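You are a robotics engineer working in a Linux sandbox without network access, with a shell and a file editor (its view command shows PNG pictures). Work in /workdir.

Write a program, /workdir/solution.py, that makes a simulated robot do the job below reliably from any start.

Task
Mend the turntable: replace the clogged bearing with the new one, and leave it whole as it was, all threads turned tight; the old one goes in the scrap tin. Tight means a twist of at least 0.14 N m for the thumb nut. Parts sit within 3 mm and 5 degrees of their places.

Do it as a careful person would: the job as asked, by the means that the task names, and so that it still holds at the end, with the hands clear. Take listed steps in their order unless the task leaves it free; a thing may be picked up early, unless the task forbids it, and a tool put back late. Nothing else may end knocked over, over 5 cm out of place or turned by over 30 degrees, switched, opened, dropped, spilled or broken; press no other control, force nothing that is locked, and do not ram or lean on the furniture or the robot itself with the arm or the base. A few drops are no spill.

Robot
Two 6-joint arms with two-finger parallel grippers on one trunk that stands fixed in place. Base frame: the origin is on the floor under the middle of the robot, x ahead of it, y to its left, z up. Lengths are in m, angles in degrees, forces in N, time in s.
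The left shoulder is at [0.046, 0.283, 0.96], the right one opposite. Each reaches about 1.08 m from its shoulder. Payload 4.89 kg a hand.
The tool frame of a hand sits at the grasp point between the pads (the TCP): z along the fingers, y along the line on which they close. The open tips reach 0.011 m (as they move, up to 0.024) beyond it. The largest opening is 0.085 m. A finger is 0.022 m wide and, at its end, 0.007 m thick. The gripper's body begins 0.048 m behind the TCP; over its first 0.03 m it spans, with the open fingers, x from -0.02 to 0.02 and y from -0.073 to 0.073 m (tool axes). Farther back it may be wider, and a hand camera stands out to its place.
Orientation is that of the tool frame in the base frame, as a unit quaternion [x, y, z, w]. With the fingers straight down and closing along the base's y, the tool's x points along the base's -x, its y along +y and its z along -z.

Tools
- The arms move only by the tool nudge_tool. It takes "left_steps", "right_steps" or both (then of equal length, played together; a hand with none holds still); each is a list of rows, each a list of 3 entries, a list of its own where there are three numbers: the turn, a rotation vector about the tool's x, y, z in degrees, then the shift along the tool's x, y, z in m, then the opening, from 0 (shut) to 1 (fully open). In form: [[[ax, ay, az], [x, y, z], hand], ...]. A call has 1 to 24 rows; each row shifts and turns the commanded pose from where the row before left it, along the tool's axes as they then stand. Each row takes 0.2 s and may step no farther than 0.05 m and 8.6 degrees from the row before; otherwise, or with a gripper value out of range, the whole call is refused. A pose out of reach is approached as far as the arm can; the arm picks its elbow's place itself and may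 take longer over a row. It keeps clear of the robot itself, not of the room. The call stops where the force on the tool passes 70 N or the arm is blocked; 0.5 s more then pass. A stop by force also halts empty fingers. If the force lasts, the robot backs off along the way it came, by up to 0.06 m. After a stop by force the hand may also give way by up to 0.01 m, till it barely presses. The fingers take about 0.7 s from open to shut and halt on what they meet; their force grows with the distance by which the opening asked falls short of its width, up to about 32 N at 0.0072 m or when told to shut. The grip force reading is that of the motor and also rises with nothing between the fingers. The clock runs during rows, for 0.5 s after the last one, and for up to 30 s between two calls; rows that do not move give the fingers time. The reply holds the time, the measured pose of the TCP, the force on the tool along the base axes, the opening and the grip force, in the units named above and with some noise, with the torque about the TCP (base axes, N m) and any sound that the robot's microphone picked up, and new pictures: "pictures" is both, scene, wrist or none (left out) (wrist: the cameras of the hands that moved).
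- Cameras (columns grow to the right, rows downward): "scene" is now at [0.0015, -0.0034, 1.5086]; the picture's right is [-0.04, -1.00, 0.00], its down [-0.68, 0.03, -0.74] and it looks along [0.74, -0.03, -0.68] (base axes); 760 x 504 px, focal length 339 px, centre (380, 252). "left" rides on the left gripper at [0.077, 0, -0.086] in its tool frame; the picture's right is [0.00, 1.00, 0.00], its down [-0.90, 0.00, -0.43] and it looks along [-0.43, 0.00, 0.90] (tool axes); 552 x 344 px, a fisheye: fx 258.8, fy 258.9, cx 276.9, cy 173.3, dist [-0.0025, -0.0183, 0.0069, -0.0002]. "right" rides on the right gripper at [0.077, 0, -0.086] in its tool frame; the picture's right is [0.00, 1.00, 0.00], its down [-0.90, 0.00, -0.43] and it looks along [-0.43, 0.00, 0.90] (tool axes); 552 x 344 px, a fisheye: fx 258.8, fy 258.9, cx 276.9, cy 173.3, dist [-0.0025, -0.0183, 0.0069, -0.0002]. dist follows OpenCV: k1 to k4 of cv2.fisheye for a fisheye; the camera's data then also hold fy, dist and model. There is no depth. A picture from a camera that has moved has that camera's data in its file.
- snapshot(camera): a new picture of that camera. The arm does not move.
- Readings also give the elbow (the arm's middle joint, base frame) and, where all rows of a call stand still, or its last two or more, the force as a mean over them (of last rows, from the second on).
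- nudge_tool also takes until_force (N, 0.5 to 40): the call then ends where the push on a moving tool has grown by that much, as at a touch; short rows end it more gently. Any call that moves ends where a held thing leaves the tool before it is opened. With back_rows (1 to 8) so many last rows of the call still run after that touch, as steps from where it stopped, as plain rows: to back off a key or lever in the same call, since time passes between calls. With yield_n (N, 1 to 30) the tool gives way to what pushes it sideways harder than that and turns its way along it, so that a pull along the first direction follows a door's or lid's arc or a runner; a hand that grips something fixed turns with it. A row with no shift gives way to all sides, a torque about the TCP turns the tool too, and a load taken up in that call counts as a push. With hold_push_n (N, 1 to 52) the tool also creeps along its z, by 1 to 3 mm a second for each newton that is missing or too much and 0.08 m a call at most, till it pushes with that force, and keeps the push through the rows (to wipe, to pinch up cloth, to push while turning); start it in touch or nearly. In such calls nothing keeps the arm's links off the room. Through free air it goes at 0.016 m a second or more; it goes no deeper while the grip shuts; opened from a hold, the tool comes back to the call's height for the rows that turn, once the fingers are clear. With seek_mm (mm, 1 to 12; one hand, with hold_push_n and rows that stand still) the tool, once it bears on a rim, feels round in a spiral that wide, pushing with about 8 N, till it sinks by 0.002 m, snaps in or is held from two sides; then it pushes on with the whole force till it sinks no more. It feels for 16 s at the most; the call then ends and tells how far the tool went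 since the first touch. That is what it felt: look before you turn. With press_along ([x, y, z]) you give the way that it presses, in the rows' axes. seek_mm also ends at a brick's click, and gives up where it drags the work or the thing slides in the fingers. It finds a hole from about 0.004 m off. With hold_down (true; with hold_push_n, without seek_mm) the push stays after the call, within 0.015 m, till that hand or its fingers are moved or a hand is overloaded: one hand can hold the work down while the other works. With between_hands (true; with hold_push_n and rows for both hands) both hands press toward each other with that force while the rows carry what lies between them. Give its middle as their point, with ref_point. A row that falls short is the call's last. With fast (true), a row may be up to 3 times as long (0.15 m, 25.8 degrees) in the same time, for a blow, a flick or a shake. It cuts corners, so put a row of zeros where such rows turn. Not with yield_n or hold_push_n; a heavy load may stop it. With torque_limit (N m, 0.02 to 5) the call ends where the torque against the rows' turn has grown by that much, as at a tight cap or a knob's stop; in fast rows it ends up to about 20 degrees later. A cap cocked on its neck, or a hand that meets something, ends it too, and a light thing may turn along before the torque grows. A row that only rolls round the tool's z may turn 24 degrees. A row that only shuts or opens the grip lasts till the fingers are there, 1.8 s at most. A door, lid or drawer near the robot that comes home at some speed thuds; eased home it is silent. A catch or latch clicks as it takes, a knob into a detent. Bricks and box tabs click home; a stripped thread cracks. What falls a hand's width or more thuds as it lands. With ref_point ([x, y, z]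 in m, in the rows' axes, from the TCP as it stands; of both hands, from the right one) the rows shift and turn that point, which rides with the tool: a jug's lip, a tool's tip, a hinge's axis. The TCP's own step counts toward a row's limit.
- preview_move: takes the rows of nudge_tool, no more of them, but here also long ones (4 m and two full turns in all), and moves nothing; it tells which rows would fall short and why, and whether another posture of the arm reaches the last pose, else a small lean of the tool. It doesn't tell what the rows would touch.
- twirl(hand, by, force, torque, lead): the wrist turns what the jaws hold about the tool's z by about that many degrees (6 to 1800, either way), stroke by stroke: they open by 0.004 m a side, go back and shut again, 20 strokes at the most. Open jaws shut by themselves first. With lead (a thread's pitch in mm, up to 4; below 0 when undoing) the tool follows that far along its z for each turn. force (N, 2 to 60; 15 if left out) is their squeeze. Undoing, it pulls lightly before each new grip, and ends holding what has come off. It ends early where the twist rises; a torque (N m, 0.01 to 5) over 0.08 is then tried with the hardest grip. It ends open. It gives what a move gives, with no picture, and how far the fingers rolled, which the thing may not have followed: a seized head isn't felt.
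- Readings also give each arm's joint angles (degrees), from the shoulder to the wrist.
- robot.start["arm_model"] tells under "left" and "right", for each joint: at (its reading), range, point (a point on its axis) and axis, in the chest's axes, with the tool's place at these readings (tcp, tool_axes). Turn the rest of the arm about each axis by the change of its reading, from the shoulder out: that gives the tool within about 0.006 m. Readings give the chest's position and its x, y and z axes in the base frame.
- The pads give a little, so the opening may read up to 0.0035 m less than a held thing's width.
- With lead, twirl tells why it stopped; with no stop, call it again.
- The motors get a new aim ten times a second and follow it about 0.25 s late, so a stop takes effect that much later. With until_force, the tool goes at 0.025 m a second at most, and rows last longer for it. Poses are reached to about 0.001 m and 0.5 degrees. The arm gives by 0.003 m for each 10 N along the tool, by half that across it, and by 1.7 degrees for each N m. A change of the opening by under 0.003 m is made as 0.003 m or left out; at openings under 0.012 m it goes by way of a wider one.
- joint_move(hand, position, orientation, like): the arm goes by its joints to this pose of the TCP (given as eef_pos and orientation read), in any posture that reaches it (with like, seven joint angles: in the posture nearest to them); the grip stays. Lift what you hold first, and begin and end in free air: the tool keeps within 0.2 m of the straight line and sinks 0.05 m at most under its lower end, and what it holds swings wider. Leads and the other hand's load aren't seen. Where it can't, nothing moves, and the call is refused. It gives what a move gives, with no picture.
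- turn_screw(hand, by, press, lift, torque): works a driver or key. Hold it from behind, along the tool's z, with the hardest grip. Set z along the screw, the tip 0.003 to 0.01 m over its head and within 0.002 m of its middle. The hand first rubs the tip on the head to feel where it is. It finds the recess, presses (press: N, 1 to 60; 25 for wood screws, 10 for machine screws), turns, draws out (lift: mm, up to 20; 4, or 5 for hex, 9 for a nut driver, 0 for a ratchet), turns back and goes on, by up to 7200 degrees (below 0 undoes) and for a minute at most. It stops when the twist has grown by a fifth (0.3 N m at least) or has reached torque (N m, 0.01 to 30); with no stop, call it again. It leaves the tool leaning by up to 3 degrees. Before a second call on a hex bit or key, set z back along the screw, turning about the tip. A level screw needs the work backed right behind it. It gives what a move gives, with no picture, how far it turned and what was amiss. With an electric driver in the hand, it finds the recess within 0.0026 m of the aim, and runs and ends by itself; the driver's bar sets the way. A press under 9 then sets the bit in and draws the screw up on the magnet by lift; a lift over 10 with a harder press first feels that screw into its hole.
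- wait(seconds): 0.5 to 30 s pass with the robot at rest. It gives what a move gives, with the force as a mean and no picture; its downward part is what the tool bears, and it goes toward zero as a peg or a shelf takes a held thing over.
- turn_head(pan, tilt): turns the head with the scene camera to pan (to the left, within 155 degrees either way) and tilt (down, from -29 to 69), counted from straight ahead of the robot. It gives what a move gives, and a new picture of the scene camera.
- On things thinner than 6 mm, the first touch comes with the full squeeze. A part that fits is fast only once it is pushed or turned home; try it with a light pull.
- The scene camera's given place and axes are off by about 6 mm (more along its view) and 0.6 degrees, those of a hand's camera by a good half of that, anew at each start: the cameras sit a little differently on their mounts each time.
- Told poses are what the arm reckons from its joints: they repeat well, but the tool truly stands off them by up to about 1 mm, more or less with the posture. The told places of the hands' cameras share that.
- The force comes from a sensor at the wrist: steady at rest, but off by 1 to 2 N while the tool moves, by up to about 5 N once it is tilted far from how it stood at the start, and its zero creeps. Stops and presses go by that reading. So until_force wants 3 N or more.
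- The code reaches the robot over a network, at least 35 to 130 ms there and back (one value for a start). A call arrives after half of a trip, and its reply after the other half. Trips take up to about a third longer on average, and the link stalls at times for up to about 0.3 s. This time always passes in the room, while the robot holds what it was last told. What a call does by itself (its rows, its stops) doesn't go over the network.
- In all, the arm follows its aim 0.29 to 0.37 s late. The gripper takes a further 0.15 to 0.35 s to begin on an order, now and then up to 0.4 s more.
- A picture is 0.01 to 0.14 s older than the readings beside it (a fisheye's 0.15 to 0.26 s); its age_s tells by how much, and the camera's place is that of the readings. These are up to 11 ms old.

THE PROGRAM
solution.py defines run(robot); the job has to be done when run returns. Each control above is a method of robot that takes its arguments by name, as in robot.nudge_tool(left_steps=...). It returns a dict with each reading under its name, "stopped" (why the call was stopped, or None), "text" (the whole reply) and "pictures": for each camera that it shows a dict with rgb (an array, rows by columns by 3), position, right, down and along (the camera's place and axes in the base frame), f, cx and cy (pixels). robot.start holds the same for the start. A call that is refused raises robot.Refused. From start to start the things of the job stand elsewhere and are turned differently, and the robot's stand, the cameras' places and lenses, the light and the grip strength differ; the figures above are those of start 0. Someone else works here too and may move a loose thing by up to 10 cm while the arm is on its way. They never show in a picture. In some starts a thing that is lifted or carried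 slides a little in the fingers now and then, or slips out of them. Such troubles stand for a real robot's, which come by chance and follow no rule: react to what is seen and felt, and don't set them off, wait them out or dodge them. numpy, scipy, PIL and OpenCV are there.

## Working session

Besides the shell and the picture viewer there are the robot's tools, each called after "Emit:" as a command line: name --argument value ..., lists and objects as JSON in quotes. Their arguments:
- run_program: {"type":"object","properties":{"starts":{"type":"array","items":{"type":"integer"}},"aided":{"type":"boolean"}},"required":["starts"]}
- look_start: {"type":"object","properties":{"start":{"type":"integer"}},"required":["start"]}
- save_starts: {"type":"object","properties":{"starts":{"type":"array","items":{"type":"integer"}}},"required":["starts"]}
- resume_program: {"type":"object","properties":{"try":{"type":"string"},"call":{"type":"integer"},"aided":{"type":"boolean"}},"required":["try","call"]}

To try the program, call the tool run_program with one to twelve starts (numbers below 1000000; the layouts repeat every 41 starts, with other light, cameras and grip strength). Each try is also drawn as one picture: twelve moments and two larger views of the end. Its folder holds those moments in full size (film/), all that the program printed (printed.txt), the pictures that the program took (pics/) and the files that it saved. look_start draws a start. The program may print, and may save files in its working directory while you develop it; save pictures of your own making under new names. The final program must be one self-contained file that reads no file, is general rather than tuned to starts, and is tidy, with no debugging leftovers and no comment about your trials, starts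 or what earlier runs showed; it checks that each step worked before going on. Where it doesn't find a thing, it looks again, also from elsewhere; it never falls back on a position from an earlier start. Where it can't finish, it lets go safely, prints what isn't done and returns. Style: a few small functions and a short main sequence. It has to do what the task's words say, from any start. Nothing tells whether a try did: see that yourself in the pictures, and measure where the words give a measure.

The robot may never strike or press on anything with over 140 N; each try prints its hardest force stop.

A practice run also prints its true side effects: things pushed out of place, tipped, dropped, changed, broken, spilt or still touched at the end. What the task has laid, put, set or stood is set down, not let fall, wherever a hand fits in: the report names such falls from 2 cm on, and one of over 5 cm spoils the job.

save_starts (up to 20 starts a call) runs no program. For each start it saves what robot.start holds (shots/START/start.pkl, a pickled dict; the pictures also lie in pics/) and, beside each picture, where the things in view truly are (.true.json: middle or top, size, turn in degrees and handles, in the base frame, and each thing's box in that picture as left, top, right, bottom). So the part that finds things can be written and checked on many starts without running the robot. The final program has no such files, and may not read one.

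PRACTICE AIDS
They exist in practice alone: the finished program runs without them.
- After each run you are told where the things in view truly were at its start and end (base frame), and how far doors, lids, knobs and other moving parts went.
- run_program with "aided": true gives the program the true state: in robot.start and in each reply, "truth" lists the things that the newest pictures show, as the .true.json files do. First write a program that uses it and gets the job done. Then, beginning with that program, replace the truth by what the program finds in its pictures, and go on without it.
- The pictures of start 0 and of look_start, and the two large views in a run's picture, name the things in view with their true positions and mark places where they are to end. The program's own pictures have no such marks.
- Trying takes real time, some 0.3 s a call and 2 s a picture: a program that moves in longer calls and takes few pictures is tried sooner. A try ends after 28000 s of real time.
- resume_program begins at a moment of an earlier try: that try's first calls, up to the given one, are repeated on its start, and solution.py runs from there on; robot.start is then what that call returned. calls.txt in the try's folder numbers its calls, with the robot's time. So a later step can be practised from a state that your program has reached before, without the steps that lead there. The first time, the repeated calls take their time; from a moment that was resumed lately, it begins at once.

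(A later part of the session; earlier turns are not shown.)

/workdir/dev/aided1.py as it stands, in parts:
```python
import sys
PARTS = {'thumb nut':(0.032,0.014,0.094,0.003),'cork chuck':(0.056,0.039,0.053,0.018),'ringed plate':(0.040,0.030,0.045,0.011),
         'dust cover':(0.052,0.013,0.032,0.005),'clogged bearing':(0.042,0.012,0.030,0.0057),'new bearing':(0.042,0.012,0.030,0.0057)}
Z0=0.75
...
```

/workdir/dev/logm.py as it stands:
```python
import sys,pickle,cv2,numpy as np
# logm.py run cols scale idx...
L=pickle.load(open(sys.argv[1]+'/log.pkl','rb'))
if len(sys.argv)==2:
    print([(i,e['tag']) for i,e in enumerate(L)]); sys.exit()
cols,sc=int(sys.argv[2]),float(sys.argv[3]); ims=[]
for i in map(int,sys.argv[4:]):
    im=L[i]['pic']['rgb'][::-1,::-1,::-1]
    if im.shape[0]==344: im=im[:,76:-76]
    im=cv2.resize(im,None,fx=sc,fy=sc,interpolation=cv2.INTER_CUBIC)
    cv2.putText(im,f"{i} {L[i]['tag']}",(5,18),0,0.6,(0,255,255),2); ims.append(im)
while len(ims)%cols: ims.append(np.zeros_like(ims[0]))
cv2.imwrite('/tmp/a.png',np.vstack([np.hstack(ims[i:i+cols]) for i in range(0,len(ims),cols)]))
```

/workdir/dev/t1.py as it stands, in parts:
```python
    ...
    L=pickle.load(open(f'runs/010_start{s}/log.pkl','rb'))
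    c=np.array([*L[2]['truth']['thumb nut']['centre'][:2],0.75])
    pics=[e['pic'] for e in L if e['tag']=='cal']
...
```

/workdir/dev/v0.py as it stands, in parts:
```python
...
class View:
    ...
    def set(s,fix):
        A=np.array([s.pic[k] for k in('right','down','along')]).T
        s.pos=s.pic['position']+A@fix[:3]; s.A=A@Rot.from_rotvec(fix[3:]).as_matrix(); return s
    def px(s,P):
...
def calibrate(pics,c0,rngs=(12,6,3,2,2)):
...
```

View /tmp/a.png

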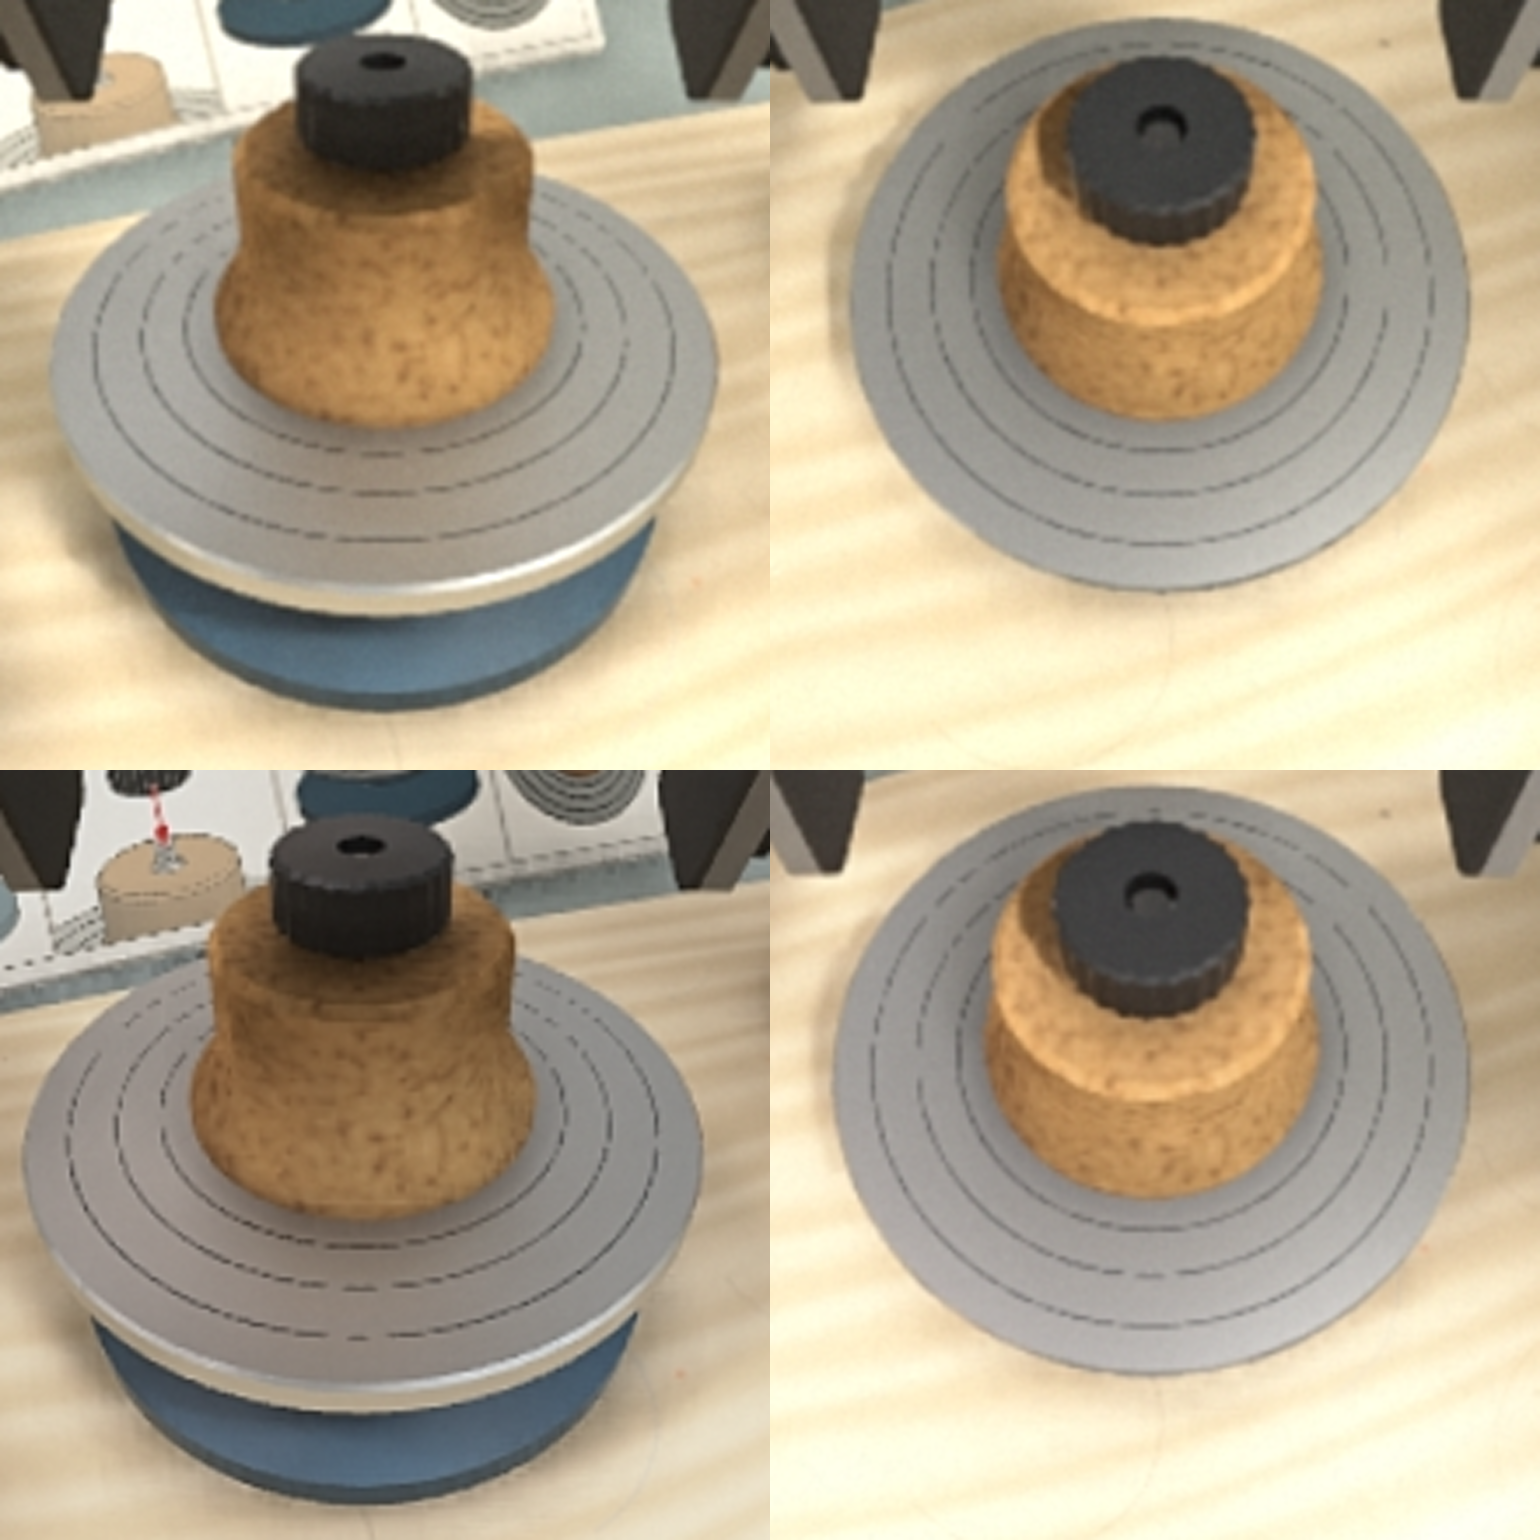

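```bash
cd /workdir; nproc; cat > dev/t2.py <<'E'
import sys; sys.path.insert(0,'dev'); import v0; from v0 import *
PROF['plate']=[(70,0),(70,7.5),(20,8),(20,30)]
PROF['chuck']=[(35,0),(35,4),(28,16),(28,37.5),(26.5,39)]
PROF['nut']=[(15.7,0),(15.7,13.7)]
MARK['plate']=[(41,8,1),(50.5,8,1),(60.5,8,1)]; MARK['nut']=[]; MARK['chuck']=[]
S=(13,14,15,16,17,18,19,43,47,50)
D={}
for s in S:
    L=pickle.load(open(f'runs/012_start{s}/log.pkl','rb'))
    c=np.array([*L[2]['truth']['thumb nut']['centre'][:2],0.75])
    pics=[e['pic'] for e in L if e['tag']=='cal']
    x,obs,m=calibrate(pics,c); print(s,np.round(x*1e3,2),round(m,3))
    names=['plate','chuck','nut']
    cen=lambda x,n: c+x[6:9]+[0,0,SEAT[n]]+(np.r_[x[9:11],0] if n=='plate' else np.r_[x[11:13],0] if n=='chuck' else 0)
    vs=list(dict.fromkeys(o[0] for o in obs)); line=[]
    for v,n,o,uv,nn,w in obs:
        e=((uv-v.px(pts(o,cen(x,n))))*nn).sum(1)
        for i,ee,ww in zip(o[:,0],e,w):
            if ww>.3: D.setdefault((n,int(i)),{}).setdefault(vs.index(v),[]).append(ee)
for k,d in D.items(): print(k,{i:(len(e)//10,round(float(np.median(e)),2),round(float(np.subtract(*np.percentile(e,[75,25]))),2)) for i,e in d.items()})
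E
time python3 dev/t2.py
```

```text
2
13 [ 1.31 -2.   -8.75 -3.51  0.13  9.75  0.08  0.32 -0.63 -0.12  0.04 -0.01  0.11] 0.218
14 [ 0.95 -0.09 -8.98 -1.84 -1.82  3.74 -0.09  0.64 -0.36 -0.02 -0.01  0.12  0.01] 0.26
15 [-2.21 -2.44  5.89 -1.96  2.99 -0.7   0.02 -0.1   0.59  0.23 -0.2   0.19 -0.16] 0.166
16 [-0.68  2.12 -6.92 -8.42  3.17  0.35  0.03 -1.18 -0.03 -0.09 -0.11 -0.04 -0.08] 0.249
17 [-1.96  1.31 -4.74 -3.87 -0.32 -0.89  0.01  0.16 -0.61 -0.1   0.08 -0.01  0.03] 0.257
18 [ 2.39 -1.93 -4.02 -4.84  1.88  5.08  0.02 -0.44  0.6   0.08  0.08  0.14  0.05] 0.263
19 [-1.36 -1.13 -4.12 -8.01  7.29 -3.79  0.51  0.3   0.27  0.22  0.02  0.19 -0.  ] 0.213
43 [-2.64  2.93  4.33 -2.07  4.35  2.98  0.66  0.61  0.56  0.08  0.1   0.12  0.09] 0.187
47 [  1.07   1.69  -8.38 -10.48   4.44   1.74   0.2    0.57  -0.86  -0.2   -0.02  -0.08   0.01] 0.229
50 [ 2.89 -0.17 -2.74 -7.46 -0.19 -1.94 -0.52 -0.01  1.06 -0.08  0.16 -0.08  0.08] 0.257
('plate', 0) {0: (50, 0.18, 0.38), 1: (32, -0.39, 0.42), 2: (22, -0.38, 0.39), 3: (22, 0.81, 1.33), 4: (21, -0.07, 1.43), 5: (21, 0.39, 1.57), 6: (22, 0.83, 1.39)}
('plate', 1) {0: (72, -0.07, 0.56), 1: (126, -0.08, 0.53), 2: (136, -0.13, 0.46), 3: (133, 0.42, 0.8), 4: (130, -0.02, 0.88), 5: (134, 0.07, 0.87), 6: (128, 0.03, 1.09)}
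('plate', 20) {0: (54, -0.56, 0.3), 1: (47, -0.38, 0.31), 2: (59, -0.5, 0.35), 3: (56, -0.58, 0.29), 4: (58, -0.55, 0.35), 5: (54, -0.5, 0.36), 6: (50, -0.53, 0.34)}
('plate', 21) {0: (59, 0.01, 0.31), 1: (62, 0.05, 0.3), 2: (67, 0.1, 0.41), 3: (62, 0.01, 0.29), 4: (62, 0.04, 0.34), 5: (62, 0.06, 0.45), 6: (58, 0.05, 0.4)}
('plate', 22) {0: (60, -0.02, 0.3), 1: (62, 0.03, 0.32), 2: (81, -0.02, 0.43), 3: (68, -0.05, 0.36), 4: (74, -0.07, 0.4), 5: (69, -0.06, 0.46), 6: (64, -0.01, 0.33)}
('chuck', 0) {0: (49, -0.21, 0.65), 1: (45, -0.08, 0.3), 2: (42, -0.06, 0.38), 3: (42, 0.02, 0.26), 4: (42, -0.1, 0.34), 5: (43, 0.15, 0.31), 6: (42, 0.04, 0.32)}
('chuck', 1) {0: (17, -0.04, 0.28), 1: (30, -0.04, 0.37), 2: (29, -0.08, 0.36), 3: (29, 0.03, 0.26), 4: (29, -0.08, 0.35), 5: (29, -0.11, 0.42), 6: (30, 0.04, 0.46)}
('chuck', 3) {0: (16, 0.1, 0.5), 1: (58, 0.02, 0.62), 2: (57, 0.09, 0.71), 3: (54, 0.19, 0.61), 4: (57, 0.14, 0.58), 5: (56, 0.03, 0.68), 6: (57, 0.26, 0.51)}
('chuck', 4) {0: (13, 0.12, 0.5)}
('nut', 0) {0: (24, 0.49, 0.65), 1: (23, 0.42, 0.37), 2: (23, 0.59, 0.62), 3: (23, 0.43, 0.5), 4: (23, 0.56, 0.55), 5: (23, 0.6, 0.59), 6: (23, 0.48, 0.59)}
('nut', 1) {0: (28, 0.42, 0.64), 1: (30, 0.44, 0.45), 2: (30, 0.36, 0.63), 3: (30, 0.48, 0.67), 4: (29, 0.32, 0.69), 5: (30, 0.42, 0.62), 6: (30, 0.12, 0.9)}
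real	0m7.396s
user	0m14.046s
sys	0m0.067s
```

```bash
cd /workdir; python3 dev/logm.py runs/010_start5 | tr -d "'" | sed 's/thumb //g;s/cork //g;s/ringed //g;s/dust //g;s/ bearing//g'; python3 - <<'E'
import pickle,json,glob,numpy as np
for s in range(20):
    f=glob.glob(f'/workdir/shots/{s}/pics/*scene.true.json')[0]
    T=json.load(open(f)); T=T if isinstance(T,list) else T.get('things',T)
    T={t['name']:t for t in T}
    c=np.array(T['thumb nut']['centre'][:2]); b=np.array(T['new bearing']['centre'][:2])
    print(s,c,b,round(np.hypot(*(b-[.06,.42])),3),round(np.hypot(*(c-[.06,.42])),3),T['repair ware board']['yaw'],T['scrap tin']['yaw'],end=' | ')
E
```

```text
[(0, over), (1, over), (2, cal), (3, cal), (4, cal), (5, cal), (6, cal), (7, held nut), (8, parked nut), (9, hover chuck), (10, around chuck), (11, side chuck), (12, side up chuck), (13, held chuck), (14, parked chuck), (15, hover plate), (16, around plate), (17, side plate), (18, side up plate), (19, held plate), (20, parked plate), (21, stack), (22, hover cover), (23, around cover), (24, side cover), (25, side up cover), (26, held cover), (27, parked cover), (28, stack), (29, hover clogged), (30, around clogged), (31, side clogged), (32, side up clogged), (33, held clogged), (34, parked clogged), (35, bare), (36, hover new), (37, around new), (38, held new), (39, above new), (40, side above new), (41, on new), (42, hover cover), (43, around cover), (44, held cover), (45, above cover), (46, side above cover), (47, on cover), (48, hover plate), (49, around plate), (50, held plate), (51, above plate), (52, side above plate), (53, on plate), (54, hover chuck), (55, around chuck), (56, held chuck), (57, above chuck), (58, side above chuck), (59, on chuck), (60, hover nut), (61, around nut), (62, held nut), (63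, above nut), (64, side above nut), (65, side nut), (66, side nut), (67, side nut), (68, side nut), (69, side nut), (70, side nut), (71, side nut), (72, side nut), (73, final)]Traceback (most recent call last):
  File "<stdin>", line 7, in <module>
KeyError: 'repair ware board'
```

```bash
cd /workdir; python3 dev/logm.py runs/010_start5 5 0.8 7 8 10 14 15 16 21 23 27 28 30 34 35 37 39 41 45 47 53 57 59 61 63 73 22; python3 - <<'E'
import pickle,json,glob,numpy as np
for s in range(20):
    T={}
    for f in glob.glob(f'/workdir/shots/{s}/pics/*.true.json'):
        t=json.load(open(f)); T.update({x['name']:x for x in (t if isinstance(t,list) else t.get('things',t))})
    c=np.array(T['thumb nut']['centre'][:2]); b=np.array(T['new bearing']['centre'][:2])
    print(s,c,b,round(np.hypot(*(b-[.06,.42])),3),round(np.hypot(*(c-[.06,.42])),3),T['scrap tin']['yaw'],end=' | ')
E
```

```text
0 [0.815 0.   ] [0.735 0.195] 0.712 0.864 -90.0 | 1 [0.865 0.1  ] [0.893 0.27 ] 0.846 0.866 -90.0 | 2 [0.865 0.05 ] [0.824 0.232] 0.787 0.886 -90.0 | 3 [0.815 0.   ] [0.77  0.266] 0.727 0.864 -90.0 | 4 [0.815 0.   ] [0.818 0.231] 0.781 0.864 -90.0 | 5 [ 0.815 -0.05 ] [0.741 0.119] 0.745 0.889 -90.0 | 6 [0.865 0.05 ] [0.786 0.283] 0.739 0.886 -90.0 | 7 [0.815 0.05 ] [0.865 0.31 ] 0.812 0.841 -90.0 | 8 [0.815 0.1  ] [0.851 0.327] 0.796 0.82 -90.0 | 9 [0.815 0.05 ] [0.885 0.192] 0.856 0.841 -90.0 | 10 [0.815 0.05 ] [0.749 0.209] 0.721 0.841 -90.0 | 11 [0.815 0.   ] [0.814 0.249] 0.773 0.864 -90.0 | 12 [0.815 0.   ] [0.835 0.237] 0.796 0.864 -90.0 | 13 [0.815 0.   ] [0.862 0.226] 0.825 0.864 -90.0 | 14 [0.815 0.05 ] [0.902 0.311] 0.849 0.841 -90.0 | 15 [0.815 0.1  ] [0.874 0.289] 0.824 0.82 -90.0 | 16 [0.815 0.1  ] [0.881 0.366] 0.823 0.82 -90.0 | 17 [0.865 0.1  ] [0.821 0.379] 0.762 0.866 -90.0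 | 18 [ 0.815 -0.05 ] [0.753 0.206] 0.725 0.889 -90.0 | 19 [0.815 0.05 ] [0.873 0.188] 0.845 0.841 -90.0 | 
```

View /tmp/a.png

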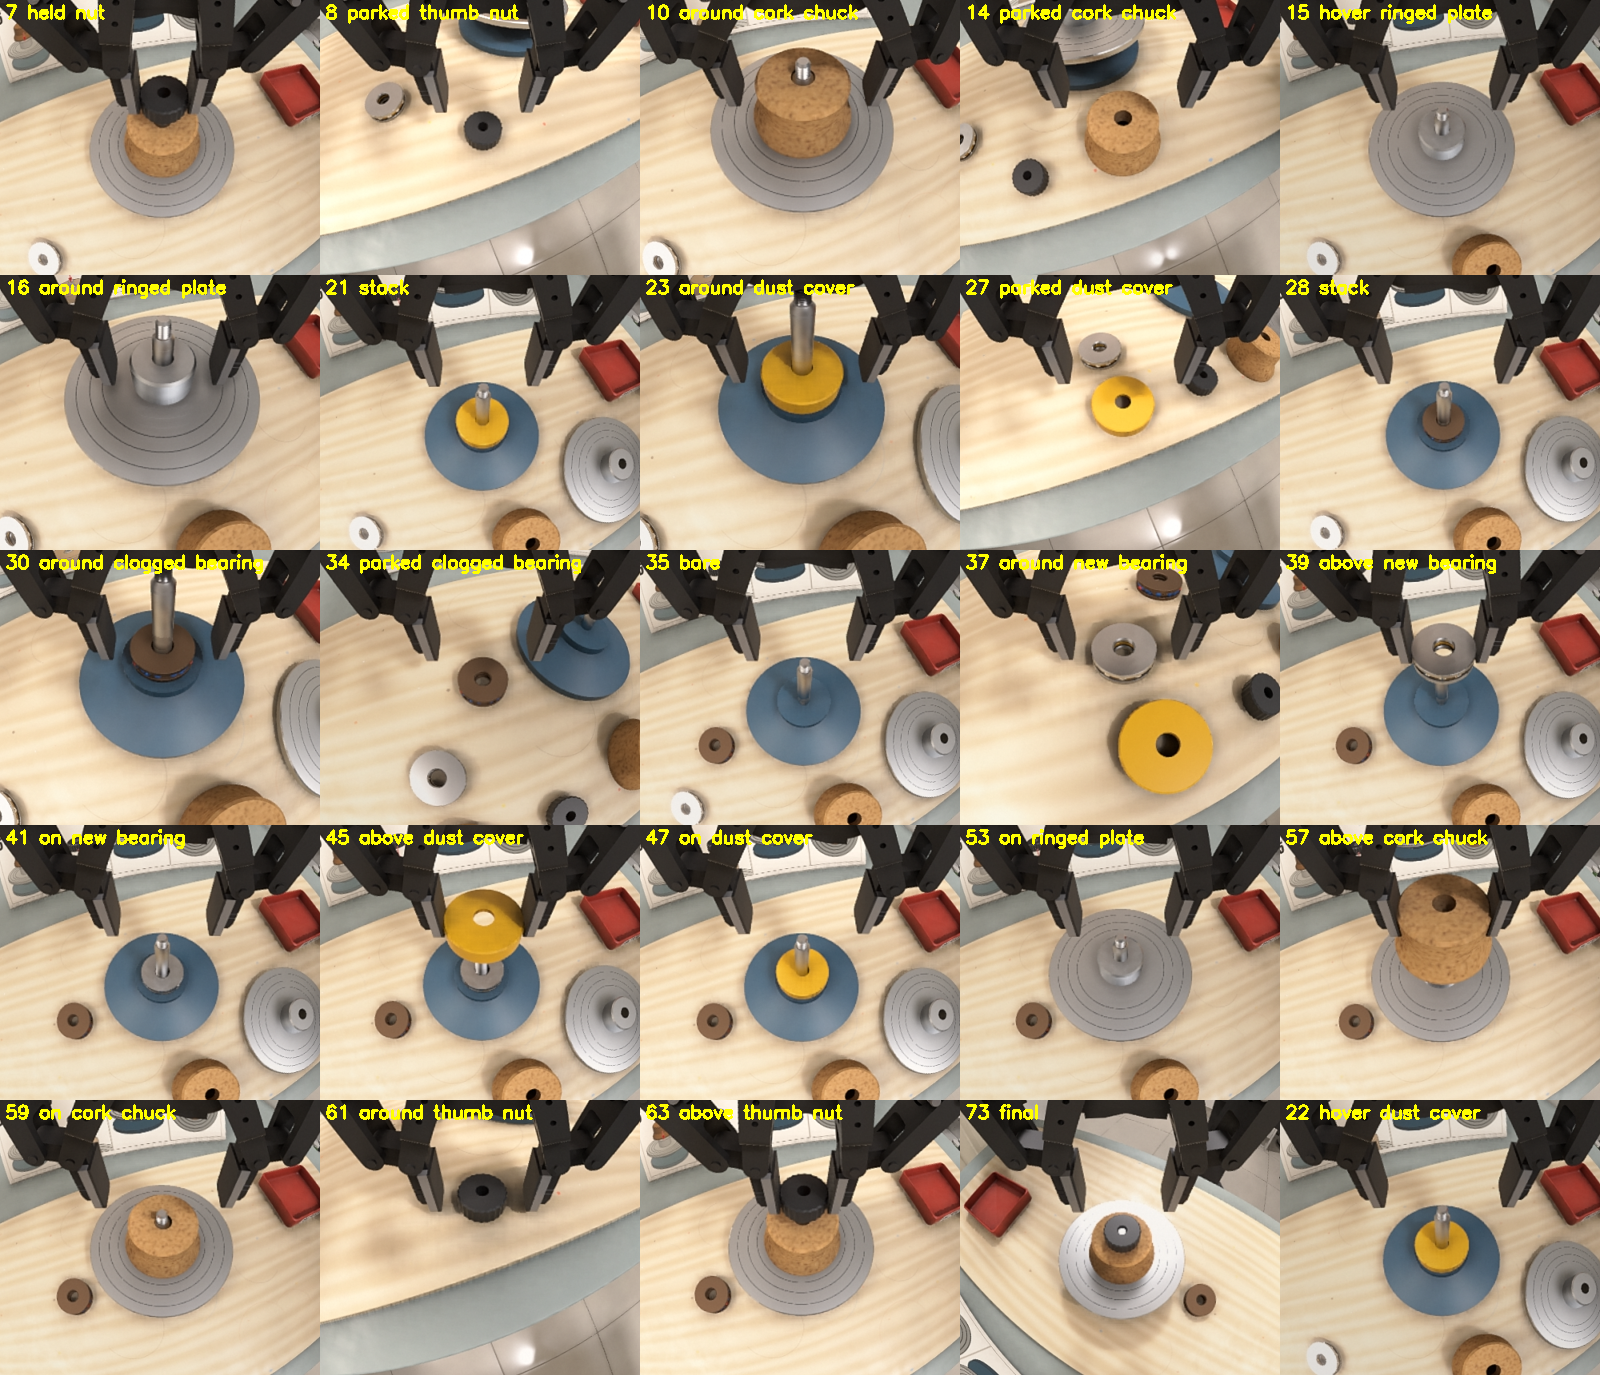

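```bash
cd /workdir; cat > dev/vis.py <<'E'
from collections import namedtuple

import cv2
import numpy as np
from scipy.optimize import least_squares
from scipy.signal import fftconvolve
from scipy.spatial.transform import Rotation

# All parts are round. profile: the (radius, height) corners of the outside, bottom to top.
# face: the (radius, height) of the widest flat upper face. seat: the height of the underside
# on the spindle. width: what the fingers take. tips: how far above the underside they end.
Part = namedtuple('Part', 'name profile face seat width tips')
FOOT = Part('foot', ((66, 0), (66, 10), (30, 22), (30, 30), (6, 30), (6, 92), (4, 94), (4, 104)), (66, 10), 0, 0, 0)
OLD = Part('clogged bearing', ((21, 0), (21, 12)), (21, 12), 30, 42, 5.7)
NEW = OLD._replace(name='new bearing')
COVER = Part('dust cover', ((26, 0), (26, 12.6)), (26, 13), 32, 52, 5)
PLATE = Part('ringed plate', ((70, 0), (70, 7.5), (20, 8), (20, 30)), (70, 8), 45, 40, 11)
CHUCK = Part('cork chuck', ((35, 0), (35, 4), (28, 16), (28, 37.5), (26.5, 39)), (28, 38), 53, 56, 18)
NUT = Part('thumb nut', ((15.4, 0), (15.4, 13.7)), (15.5, 14), 94, 32, 3)
RINGS = (41.4, 50.5, 60.5)
MM = 0.001
UP = np.array([0, 0, 1.0])


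def tip_reach(opening):
    """How far the fingertips stand beyond the TCP."""
    return np.interp(opening, [9, 31, 42, 59, 85], [23.9, 23.1, 21.8, 18.8, 10.6])


class View:
    """A hand camera's picture, with a correction (shift, turn) of the camera's told place."""

    def __init__(self, picture, fix, tcp, turn, opening):
        self.picture, self.tcp, self.turn, self.opening = picture, tcp, turn, opening
        self.image = cv2.GaussianBlur(picture['rgb'].astype(np.float32), (0, 0), 0.7)
        self.correct(fix)

    def correct(self, fix):
        axes = np.column_stack([self.picture[k] for k in ('right', 'down', 'along')])
        self.eye = self.picture['position'] / MM + axes @ fix[:3]
        self.axes = axes @ Rotation.from_rotvec(fix[3:], degrees=True).as_matrix()

    def pixels(self, points):
        pic, local = self.picture, (points - self.eye) @ self.axes
        aside = np.hypot(local[..., 0], local[..., 1]) + 1e-9
        angle = np.arctan2(aside, local[..., 2])
        bent = angle * np.polyval([*pic['dist'][::-1], 1], angle ** 2) / aside
        return local[..., :2] * bent[..., None] * [pic['f'], pic['fy']] + [pic['cx'], pic['cy']]

    def sample(self, pixels):
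        return cv2.remap(self.image, pixels.astype(np.float32), None, cv2.INTER_LINEAR, borderMode=cv2.BORDER_REPLICATE)

    def shows(self, points):
        """Whether the points lie in the picture and not behind the hand's own fingers."""
        pixels, size = self.pixels(points), np.array(self.image.shape[1::-1])
        clear = (np.abs(pixels - size / 2) < size / 2 - 4).all(-1) & (np.linalg.norm(pixels - size / 2, axis=-1) < 0.48 * size[0])
        eye, ends = (self.eye - self.tcp) @ self.turn, (points - self.tcp) @ self.turn
        for x in (12, 0, -12):
            share = (eye[0] - x) / np.maximum(eye[0] - ends[..., 0], 1e-6)
            _, y, z = np.moveaxis(eye + share[..., None] * (ends - eye), -1, 0)
            finger = (np.abs(y) > self.opening / 2 - 1.5) & (np.abs(y) < self.opening / 2 + 25 - z) & (z < tip_reach(self.opening) + 2)
            clear &= ~((share < 1.05) & (finger | (z < -42)))
        return clear


def circle(radius, height, count=48):
    angle = np.linspace(0, 2 * np.pi, count, endpoint=False)
    return np.column_stack([radius * np.cos(angle), radius * np.sin(angle), np.full(count, height)])


def outline(part, eye):
    """Points of the part's outline as seen from eye, and which of them lie on a drawn line."""
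    corners, points = np.array([(0, 0), *part.profile, (0, part.profile[-1][1])], float), []
    for before, corner, after in zip(corners, corners[1:], corners[2:]):
        faces = np.array([corner - before, after - corner])[:, ::-1] * [1, -1]
        if np.linalg.det(faces) > 0 and corner[0] > 10:
            ring = circle(*corner, int(np.clip(3.5 * corner[0], 48, 160)))
            sight = np.column_stack([ring[:, :2] @ eye[:2] / corner[0], np.full(len(ring), eye[2])]) - corner
            points.append(ring[(sight @ faces.T).prod(1) < 0])
    lines = [circle(radius, part.face[1], 100) for radius in RINGS if part is PLATE]
    return np.vstack(points + lines), np.arange(sum(map(len, points + lines))) >= sum(map(len, points))


def hidden(points, eye, solids):
    """Which points lie behind one of the solids, given as (part, place)."""
    rays = points[:, None] + (eye - points)[:, None] * np.geomspace(0.005, 0.7, 40)[:, None]
    behind = np.zeros(len(points), bool)
    for part, place in solids:
        radii, heights = np.transpose(part.profile)
        radius = np.interp(rays[..., 2] - place[2], heights + 1e-6 * np.arange(len(heights)), radii, 0, 0)
        behind |= (np.linalg.norm(rays[..., :2] - place[:2], axis=-1) < radius - 0.2).any(1)
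    return behind


def edges(view, points, around, line, span):
    """The best edge within span pixels across the outline at each point: pixel, normal, weight."""
    pixels = view.pixels(points)
    along = view.pixels(points + 1e-3 * np.cross(UP, points - around)) - pixels
    normal = along[:, ::-1] * [1, -1] / np.linalg.norm(along, axis=1, keepdims=True)
    steps = np.arange(-span - 1.5, span + 1.6, 0.5)
    seen = view.sample(pixels[:, None] + normal[:, None] * steps[:, None])
    rise = np.linalg.norm(seen[:, 4:] - seen[:, :-4], axis=2)
    dip = 2 * np.maximum((seen[:, 4:] + seen[:, :-4] - 2 * seen[:, 2:-2]).mean(2), 0)
    strength, steps = np.where(line[:, None], dip, rise), steps[3:-3]
    left, middle, right = strength[:, :-2], strength[:, 1:-1], strength[:, 2:]
    peaks = middle * (middle >= np.maximum(left, right))
    best = np.arange(len(points)), (peaks * np.exp(-0.5 * (steps / span) ** 2)).argmax(1)
    bend = np.minimum(left - 2 * middle + right, -1e-6)[best]
    offset = steps[best[1]] + 0.25 * np.clip((left - right)[best] / bend, -1, 1)
    return pixels + normal * offset[:, None], normal, np.clip((peaks[best] - 5) / 25, 0, 1)


def fit(views, parts, place, slack=0.01, fix=None, spans=(6, 3, 2, 2)):
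    """Lay the outlines of the parts, stacked as on the spindle, on the edges in the views.

    Returns the place of the first part, the share of the outlines that has an edge under it,
    and, where a camera correction is given to begin with, a better one. slack: how far the
    height may be off."""
    start = np.r_[place, () if fix is None else fix]
    trust = 1 / np.array([1e3, 1e3, slack, 4, 4, 8, 0.6, 0.6, 0.6])[:len(start)]
    state = start

    def misses(state):
        if fix is not None:
            for view in views:
                view.correct(state[3:])
        return np.concatenate([((view.pixels(state[:3] + points) - pixels) * normal).sum(1)
                               for view, points, pixels, normal, _ in found])

    for span in spans:
        found, solids = [], [(part, state[:3] + UP * (part.seat - parts[0].seat)) for part in parts]
        for view in views:
            for part, base in solids:
                points, line = outline(part, view.eye - base)
                points = points + base
                keep = view.shows(points) & ~hidden(points, view.eye, solids) & ~(line & (span > 4))
                if keep.any():
                    found.append((view, points[keep] - state[:3], *edges(view, points[keep], base, line[keep], span)))
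        weight = np.concatenate([entry[-1] for entry in found] + [[]])
        if len(weight) < 20:
            return place, 0, fix
        state = least_squares(lambda s: np.r_[misses(s) * weight, (s - start) * trust], state, loss='cauchy', f_scale=span / 5).x
    return state[:3], np.mean((np.abs(misses(state)) < 1) * np.minimum(2 * weight, 1)), state[3:]


def plan_view(view, middle, half, step=1.5):
    """The picture as seen from straight above, on the level plane through middle."""
    line = np.arange(-half, half + step, step)
    points = middle + np.stack(np.meshgrid(line, line, [0], indexing='ij'), -1)[:, :, 0]
    return points, view.sample(view.pixels(points)), view.shows(points)


def round_spots(view, part, middle, half, count=6, step=1.5):
    """The places near middle where the picture shows most of a circle like the part's upper face."""
    radius, height = part.face
    points, image, shown = plan_view(view, middle + UP * height, half + radius + 6, step)
    slope = np.gradient(cv2.GaussianBlur(image, (0, 0), 0.8), axis=(0, 1))
    slope = slope[0] + 1j * slope[1]
    direction = (slope ** 2).sum(2) / ((np.abs(slope) ** 2).sum(2) + 60) * shown
    line = np.arange(-int(radius / step) - 3, int(radius / step) + 4) * step
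    spoke = line[:, None] + 1j * line
    ring = np.exp(-0.5 * ((np.abs(spoke) - radius) / step) ** 2)
    votes = fftconvolve(direction, ring * np.exp(-2j * np.angle(spoke)) / ring.sum(), 'same').real
    peaks = (votes == cv2.dilate(votes, np.ones((7, 7)))) & (np.abs(points - middle)[..., :2] < half).all(2)
    order = np.argsort(-votes[peaks])[:count]
    return points[peaks][order] - UP * height, votes[peaks][order]


def colour(view, part, place):
    radius, height = part.face
    ring = place + np.vstack([circle(share * radius, height) for share in (0.65, 0.85)])
    ring = ring[view.shows(ring)]
    return np.median(view.sample(view.pixels(ring)[None])[0], axis=0) if len(ring) else np.zeros(3)
E
cat > dev/t3.py <<'E'
import sys,pickle,time; sys.path.insert(0,'dev'); from vis import *
np.set_printoptions(suppress=True, precision=2, linewidth=200)
def mk(e,fix=np.zeros(6)): return View(e['pic'],fix,e['p']*1e3,Rotation.from_quat(e['q']).as_matrix(),e['w']*1e3)
def tp(e,n):
    t=e['truth'][n]; return np.array([*t['centre'][:2],t['foot_top_z'][0]])*1e3
if __name__=='__main__':
  for s in (13,14,15,16,17,18,19,43,47,50):
    L=pickle.load(open(f'runs/012_start{s}/log.pkl','rb')); t=time.time()
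    v=mk(L[0]); c=tp(L[0],'ringed plate'); b=tp(L[0],'new bearing')
    P,V=round_spots(v,PLATE,np.array([800,50,795.]),400); p,sc,_=fit([v],[PLATE,CHUCK,NUT],P[0],slack=10)
    print(s,'plate',P[0]-c,V[:3],p-c,round(sc,2),end=' ')
    vs=[mk(e) for e in L if e['tag']=='cal']
    p,sc,fix=fit(vs,[PLATE,CHUCK,NUT],p,slack=20,fix=np.zeros(6),spans=(12,6,3,2,2)); print('cal',p-c,round(sc,2),fix)
    v=mk(L[0],fix); P,V=round_spots(v,NEW,np.array([800,50,p[2]-45]),400)
    print('    new',P[0]-b,V[:3],[round(fit([v],[NEW],q)[1],2) for q in P],end=' ')
    for e in L[8:11]:
        b=tp(e,'new bearing'); v=mk(e,fix); P,V=round_spots(v,NEW,np.array([*e['p'][:2]*1e3,p[2]-45]),100); q,sc,_=fit([v],[NEW],P[0]); print((q-b)[:2],round(sc,2),end=' ')
    print(round(time.time()-t,1))
E
python3 dev/t3.py
```

```text
13 plate [1. 3. 0.] [0.64 0.4  0.39] [ 5.86 -3.44 -8.2 ] 0.7 cal [-0.01  0.38 -0.67] 0.83 [ 1.38 -1.99 -8.78 -0.19 -0.01  0.53]
    new [-3.   -1.5  -0.67] [0.75 0.72 0.71] [np.float64(1.0), np.float64(0.62), np.float64(0.55), np.float64(0.62), np.float64(0.88), np.float64(0.71)] [-0.05  0.09] 0.94 [ 0.26 -0.04] 0.94 [0.22 0.11] 0.95 1.0
14 plate [-2.  4.  0.] [0.58 0.35 0.34] [ 4.79 -1.12 -9.11] 0.75 cal [-0.06  0.61 -0.5 ] 0.87 [ 0.96 -0.13 -8.93 -0.1  -0.11  0.24]
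    new [ 215.  -274.    -0.5] [0.8  0.72 0.65] [np.float64(0.64), np.float64(0.77), np.float64(0.78), np.float64(0.91), np.float64(0.93), np.float64(0.67)] [-0.41  0.63] 1.0 [0.21 0.7 ] 0.97 [0.01 0.61] 0.98 0.9
15 plate [ 1. -1.  0.] [0.48 0.43 0.35] [-0.59  1.36  6.12] 0.59 cal [ 0.21 -0.27  0.66] 0.75 [-2.17 -2.36  5.83 -0.09  0.16  0.02]
    new [ 256.5  -235.5     0.66] [0.79 0.78 0.58] [np.float64(0.55), np.float64(0.6), np.float64(0.9), np.float64(1.0), np.float64(1.0), np.float64(0.63)] [ 0.39 -0.16] 0.99 [ 0.53 -0.35] 0.84 [ 0.24 -0.43] 0.96 0.9
16 plate [-8.   0.5  0. ] [0.51 0.32 0.29] [  0.64  -2.03 -10.29] 0.72 cal [-0.02 -1.28 -0.18] 0.78 [-0.74  1.86 -6.79 -0.52  0.19  0.02]
    new [ 264.5  -252.5    -0.18] [0.81 0.79 0.63] [np.float64(0.53), np.float64(0.63), np.float64(0.57), np.float64(0.67), np.float64(0.86), np.float64(0.46)] [ 0.1  -1.03] 0.93 [ 0.53 -1.39] 0.93 [ 0.23 -1.4 ] 1.0 0.9
17 plate [-5.5  5.   0. ] [0.67 0.29 0.29] [ 1.56  2.1  -6.94] 0.76 cal [-0.06  0.22 -0.67] 0.87 [-1.95  1.32 -4.76 -0.21 -0.02 -0.05]
    new [ 327.5  -270.     -0.67] [0.74 0.7  0.61] [np.float64(0.68), np.float64(0.62), np.float64(0.62), np.float64(0.93), np.float64(0.54), np.float64(0.72)] [-0.17  0.07] 0.99 [ 0.16 -0.02] 0.9 [0.05 0.09] 0.97 0.9
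18 plate [-0.5 -2.5  0. ] [0.53 0.3  0.29] [ 2.64 -5.88 -3.42] 0.8 cal [ 0.11 -0.37  0.55] 0.85 [ 2.29 -1.97 -4.02 -0.27  0.14  0.21]
    new [ 118.   -344.5     0.55] [0.72 0.61 0.58] [np.float64(0.62), np.float64(0.97), np.float64(0.62), np.float64(0.67), np.float64(0.47), np.float64(0.63)] [ 0.37 -0.24] 1.0 [ 0.34 -0.6 ] 0.83 [ 0.52 -0.51] 0.93 1.0
19 plate [-2.  1.  0.] [0.66 0.48 0.31] [ 1.46 -1.29 -4.46] 0.72 cal [0.7  0.29 0.27] 0.85 [-1.32 -1.17 -4.13 -0.46  0.41 -0.24]
    new [-2.    0.5   0.27] [0.72 0.7  0.69] [np.float64(1.0), np.float64(0.59), np.float64(0.6), np.float64(0.59), np.float64(0.9), np.float64(0.77)] [0.84 0.51] 0.97 [1.05 0.24] 0.94 [0.86 0.19] 0.96 0.9
43 plate [-5.5  2.5  0. ] [0.69 0.35 0.35] [-3.39  2.33  1.14] 0.6 cal [0.75 0.7  0.51] 0.8 [-2.57  2.9   4.34 -0.11  0.23  0.16]
    new [ 332.   -144.      0.51] [0.78 0.77 0.68] [np.float64(0.58), np.float64(1.0), np.float64(0.63), np.float64(0.91), np.float64(0.62), np.float64(0.73)] [0.63 0.79] 0.97 [0.82 0.55] 0.86 [ 4.32 -0.52] 0.51 0.9
47 plate [-8.5  2.5  0. ] [0.52 0.43 0.29] [  0.59  -3.53 -12.64] 0.69 cal [ 0.08  0.55 -1.01] 0.84 [ 1.12  1.52 -8.29 -0.62  0.24  0.11]
    new [ 409.   -154.5    -1.01] [0.74 0.71 0.6 ] [np.float64(0.73), np.float64(0.56), np.float64(0.56), np.float64(0.6), np.float64(0.43), np.float64(0.81)] [0.07 0.11] 0.92 [0.24 0.21] 0.9 [0.48 0.32] 0.96 1.0
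50 plate [-5.  -0.5  0. ] [0.71 0.3  0.3 ] [-1.43 -2.72 -4.44] 0.76 cal [-0.59  0.09  1.01] 0.87 [ 2.88 -0.28 -2.77 -0.44 -0.01 -0.13]
    new [241.   -95.     1.01] [0.79 0.73 0.7 ] [np.float64(0.6), np.float64(0.58), np.float64(1.0), np.float64(0.58), np.float64(0.93), np.float64(0.66)] [-0.65  0.07] 0.95 [-0.05  0.01] 0.94 [-0.14 -0.11] 0.96 1.0
```

```bash
cd /workdir; cat > dev/t4.py <<'E'
import sys,pickle,time; sys.path.insert(0,'dev'); from t3 import *
from scipy import ndimage
def room(view, foot):
    points, image, shown = plan_view(view, foot, 330, 3)
    red, green, blue = np.moveaxis(image, 2, 0)
    away = np.linalg.norm(points - foot, axis=2)
    slope = np.linalg.norm(np.gradient(image, axis=(0, 1)), axis=(0, 3)) / image.mean(2).clip(1)
    near = shown & (away > 110) & (away < 140)
    tint = (red - blue) / red.clip(1)
    wood = shown & (slope < 0.09) & ((tint > 0.5 * np.median(tint[near])) | (green > 250))
    labels = ndimage.label(ndimage.binary_opening(wood, iterations=2))[0]
    board = labels == np.bincount(labels[near & (labels > 0)]).argmax()
    return image, slope, board
ims=[]
for r,s in [('012',s) for s in (13,14,15,16,17,18,19,43,47,50)]+[('010',s) for s in range(2,10)]:
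    L=pickle.load(open(f'runs/{r}_start{s}/log.pkl','rb')); e=L[0 if r=='012' else 1]
    im,sl,b=room(mk(e),tp(e,'ringed plate')-UP*45)
    im=im.copy(); im[~b]=im[~b]*[0.5,0.5,0.5]; ims.append(im[::-1,::-1,::-1].astype(np.uint8))
cv2.imwrite('/tmp/a.png',np.vstack([np.hstack(ims[i:i+6]) for i in (0,6,12)]))
C={}
for s in range(2,10):
    L=pickle.load(open(f'runs/010_start{s}/log.pkl','rb'))
    for e in L:
        for p in (NUT,CHUCK,PLATE,COVER,OLD,NEW):
            if e['side']=='left' and e['tag'].split(' ')[0] in('hover','around','parked','on','above') and p.name in e['tag'] and p.name in e['truth']:
                C.setdefault(p.name,[]).append(colour(mk(e),p,tp(e,p.name)))
        if e['tag']=='bare': C.setdefault('bare',[]).append(colour(mk(e),OLD,tp(e,'turntable foot')+UP*30))
for s in (13,14,15,16,17,18,19,43,47,50):
    L=pickle.load(open(f'runs/012_start{s}/log.pkl','rb'))
    for e in L[:11]:
        for p in (NUT,CHUCK,PLATE,NEW):
            if p.name in e['truth'] and (p is NEW)==(e['tag']=='bearing'): C[p.name].append(colour(mk(e),p,tp(e,p.name)))
for k,c in C.items():
    c=np.array(c); c=c[c[:,0]>0]; q=lambda a: np.percentile(a,[0,5,50,95,100])
    print(k,len(c),'r',q(c[:,0]).round(),'b/r',q(c[:,2]/c[:,0]),'g/r',q(c[:,1]/c[:,0]))
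L=pickle.load(open('runs/012_start43/log.pkl','rb')); cv2.imwrite('/tmp/b.png',cv2.resize(L[10]['pic']['rgb'][::-1,::-1,::-1][80:240,180:380],None,fx=3,fy=3,interpolation=cv2.INTER_CUBIC))
import pprint; st=pickle.load(open('shots/3/start.pkl','rb')); print(st['arm_model']['left'].keys() if isinstance(st['arm_model']['left'],dict) else '', str(st['arm_model'])[:500], st['chest position'], st['chest axes'])
E
python3 dev/t4.py
```

```text
thumb nut 109 r [ 48.  59.  79. 139. 185.] b/r [0.8  0.83 0.95 1.03 1.09] g/r [0.9  0.9  0.98 1.03 1.04]
cork chuck 132 r [ 80. 107. 177. 235. 253.] b/r [0.39 0.44 0.51 0.66 0.74] g/r [0.68 0.72 0.76 0.84 0.94]
ringed plate 132 r [119. 136. 164. 233. 254.] b/r [0.77 0.84 0.93 1.06 1.09] g/r [0.87 0.92 0.97 1.04 1.05]
clogged bearing 24 r [ 83.  86. 110. 164. 167.] b/r [0.54 0.54 0.59 0.66 0.67] g/r [0.74 0.75 0.77 0.82 0.83]
bare 8 r [ 68.  69.  83. 114. 128.] b/r [1.12 1.21 1.47 1.66 1.68] g/r [1.08 1.13 1.3  1.37 1.39]
new bearing 60 r [116. 126. 161. 253. 254.] b/r [0.78 0.82 0.91 1.03 1.1 ] g/r [0.9  0.9  0.97 1.02 1.04]
dust cover 17 r [191. 192. 241. 254. 254.] b/r [0.17 0.18 0.29 0.44 0.45] g/r [0.73 0.73 0.77 0.86 0.87]
dict_keys(['at', 'range', 'point', 'axis', 'slides', 'tcp', 'tool_axes']) {'left': {'at': [-1.47, 14.0, 0.0, 89.77, 103.72, 90.0, -1.51], 'range': [[-170.0, 170.0], [-95.0, 112.0], [0.0, 0.0], [2.0, 164.0], [-66.0, 273.0], [-170.0, 170.0], [-175.0, 175.0]], 'point': [[0.06, 0.42, 0.0], [0.0636, 0.282, 0.0], [0.0636, 0.282, 0.0], [0.163, 0.4156, 0.4124], [0.5436, 0.4254, 0.3191], [0.5468, 0.2985, 0.3191], [0.6467, 0.301, 0.219]], 'axis': [[0.0, 0.0, -1.0], [-0.0257, 0.9997, 0.0], [0.0, 0.0, 0.0], [-0.0257, 0.9997, 0.0], [0.0257, -0.9997, 0.0], [0.9997, 0.0257, -0.0009] [-0.0, 0.0, 0.9601] [[1.0, 0.0, 0.0], [0.0, 1.0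, 0.0], [0.0, 0.0, 1.0]]
```

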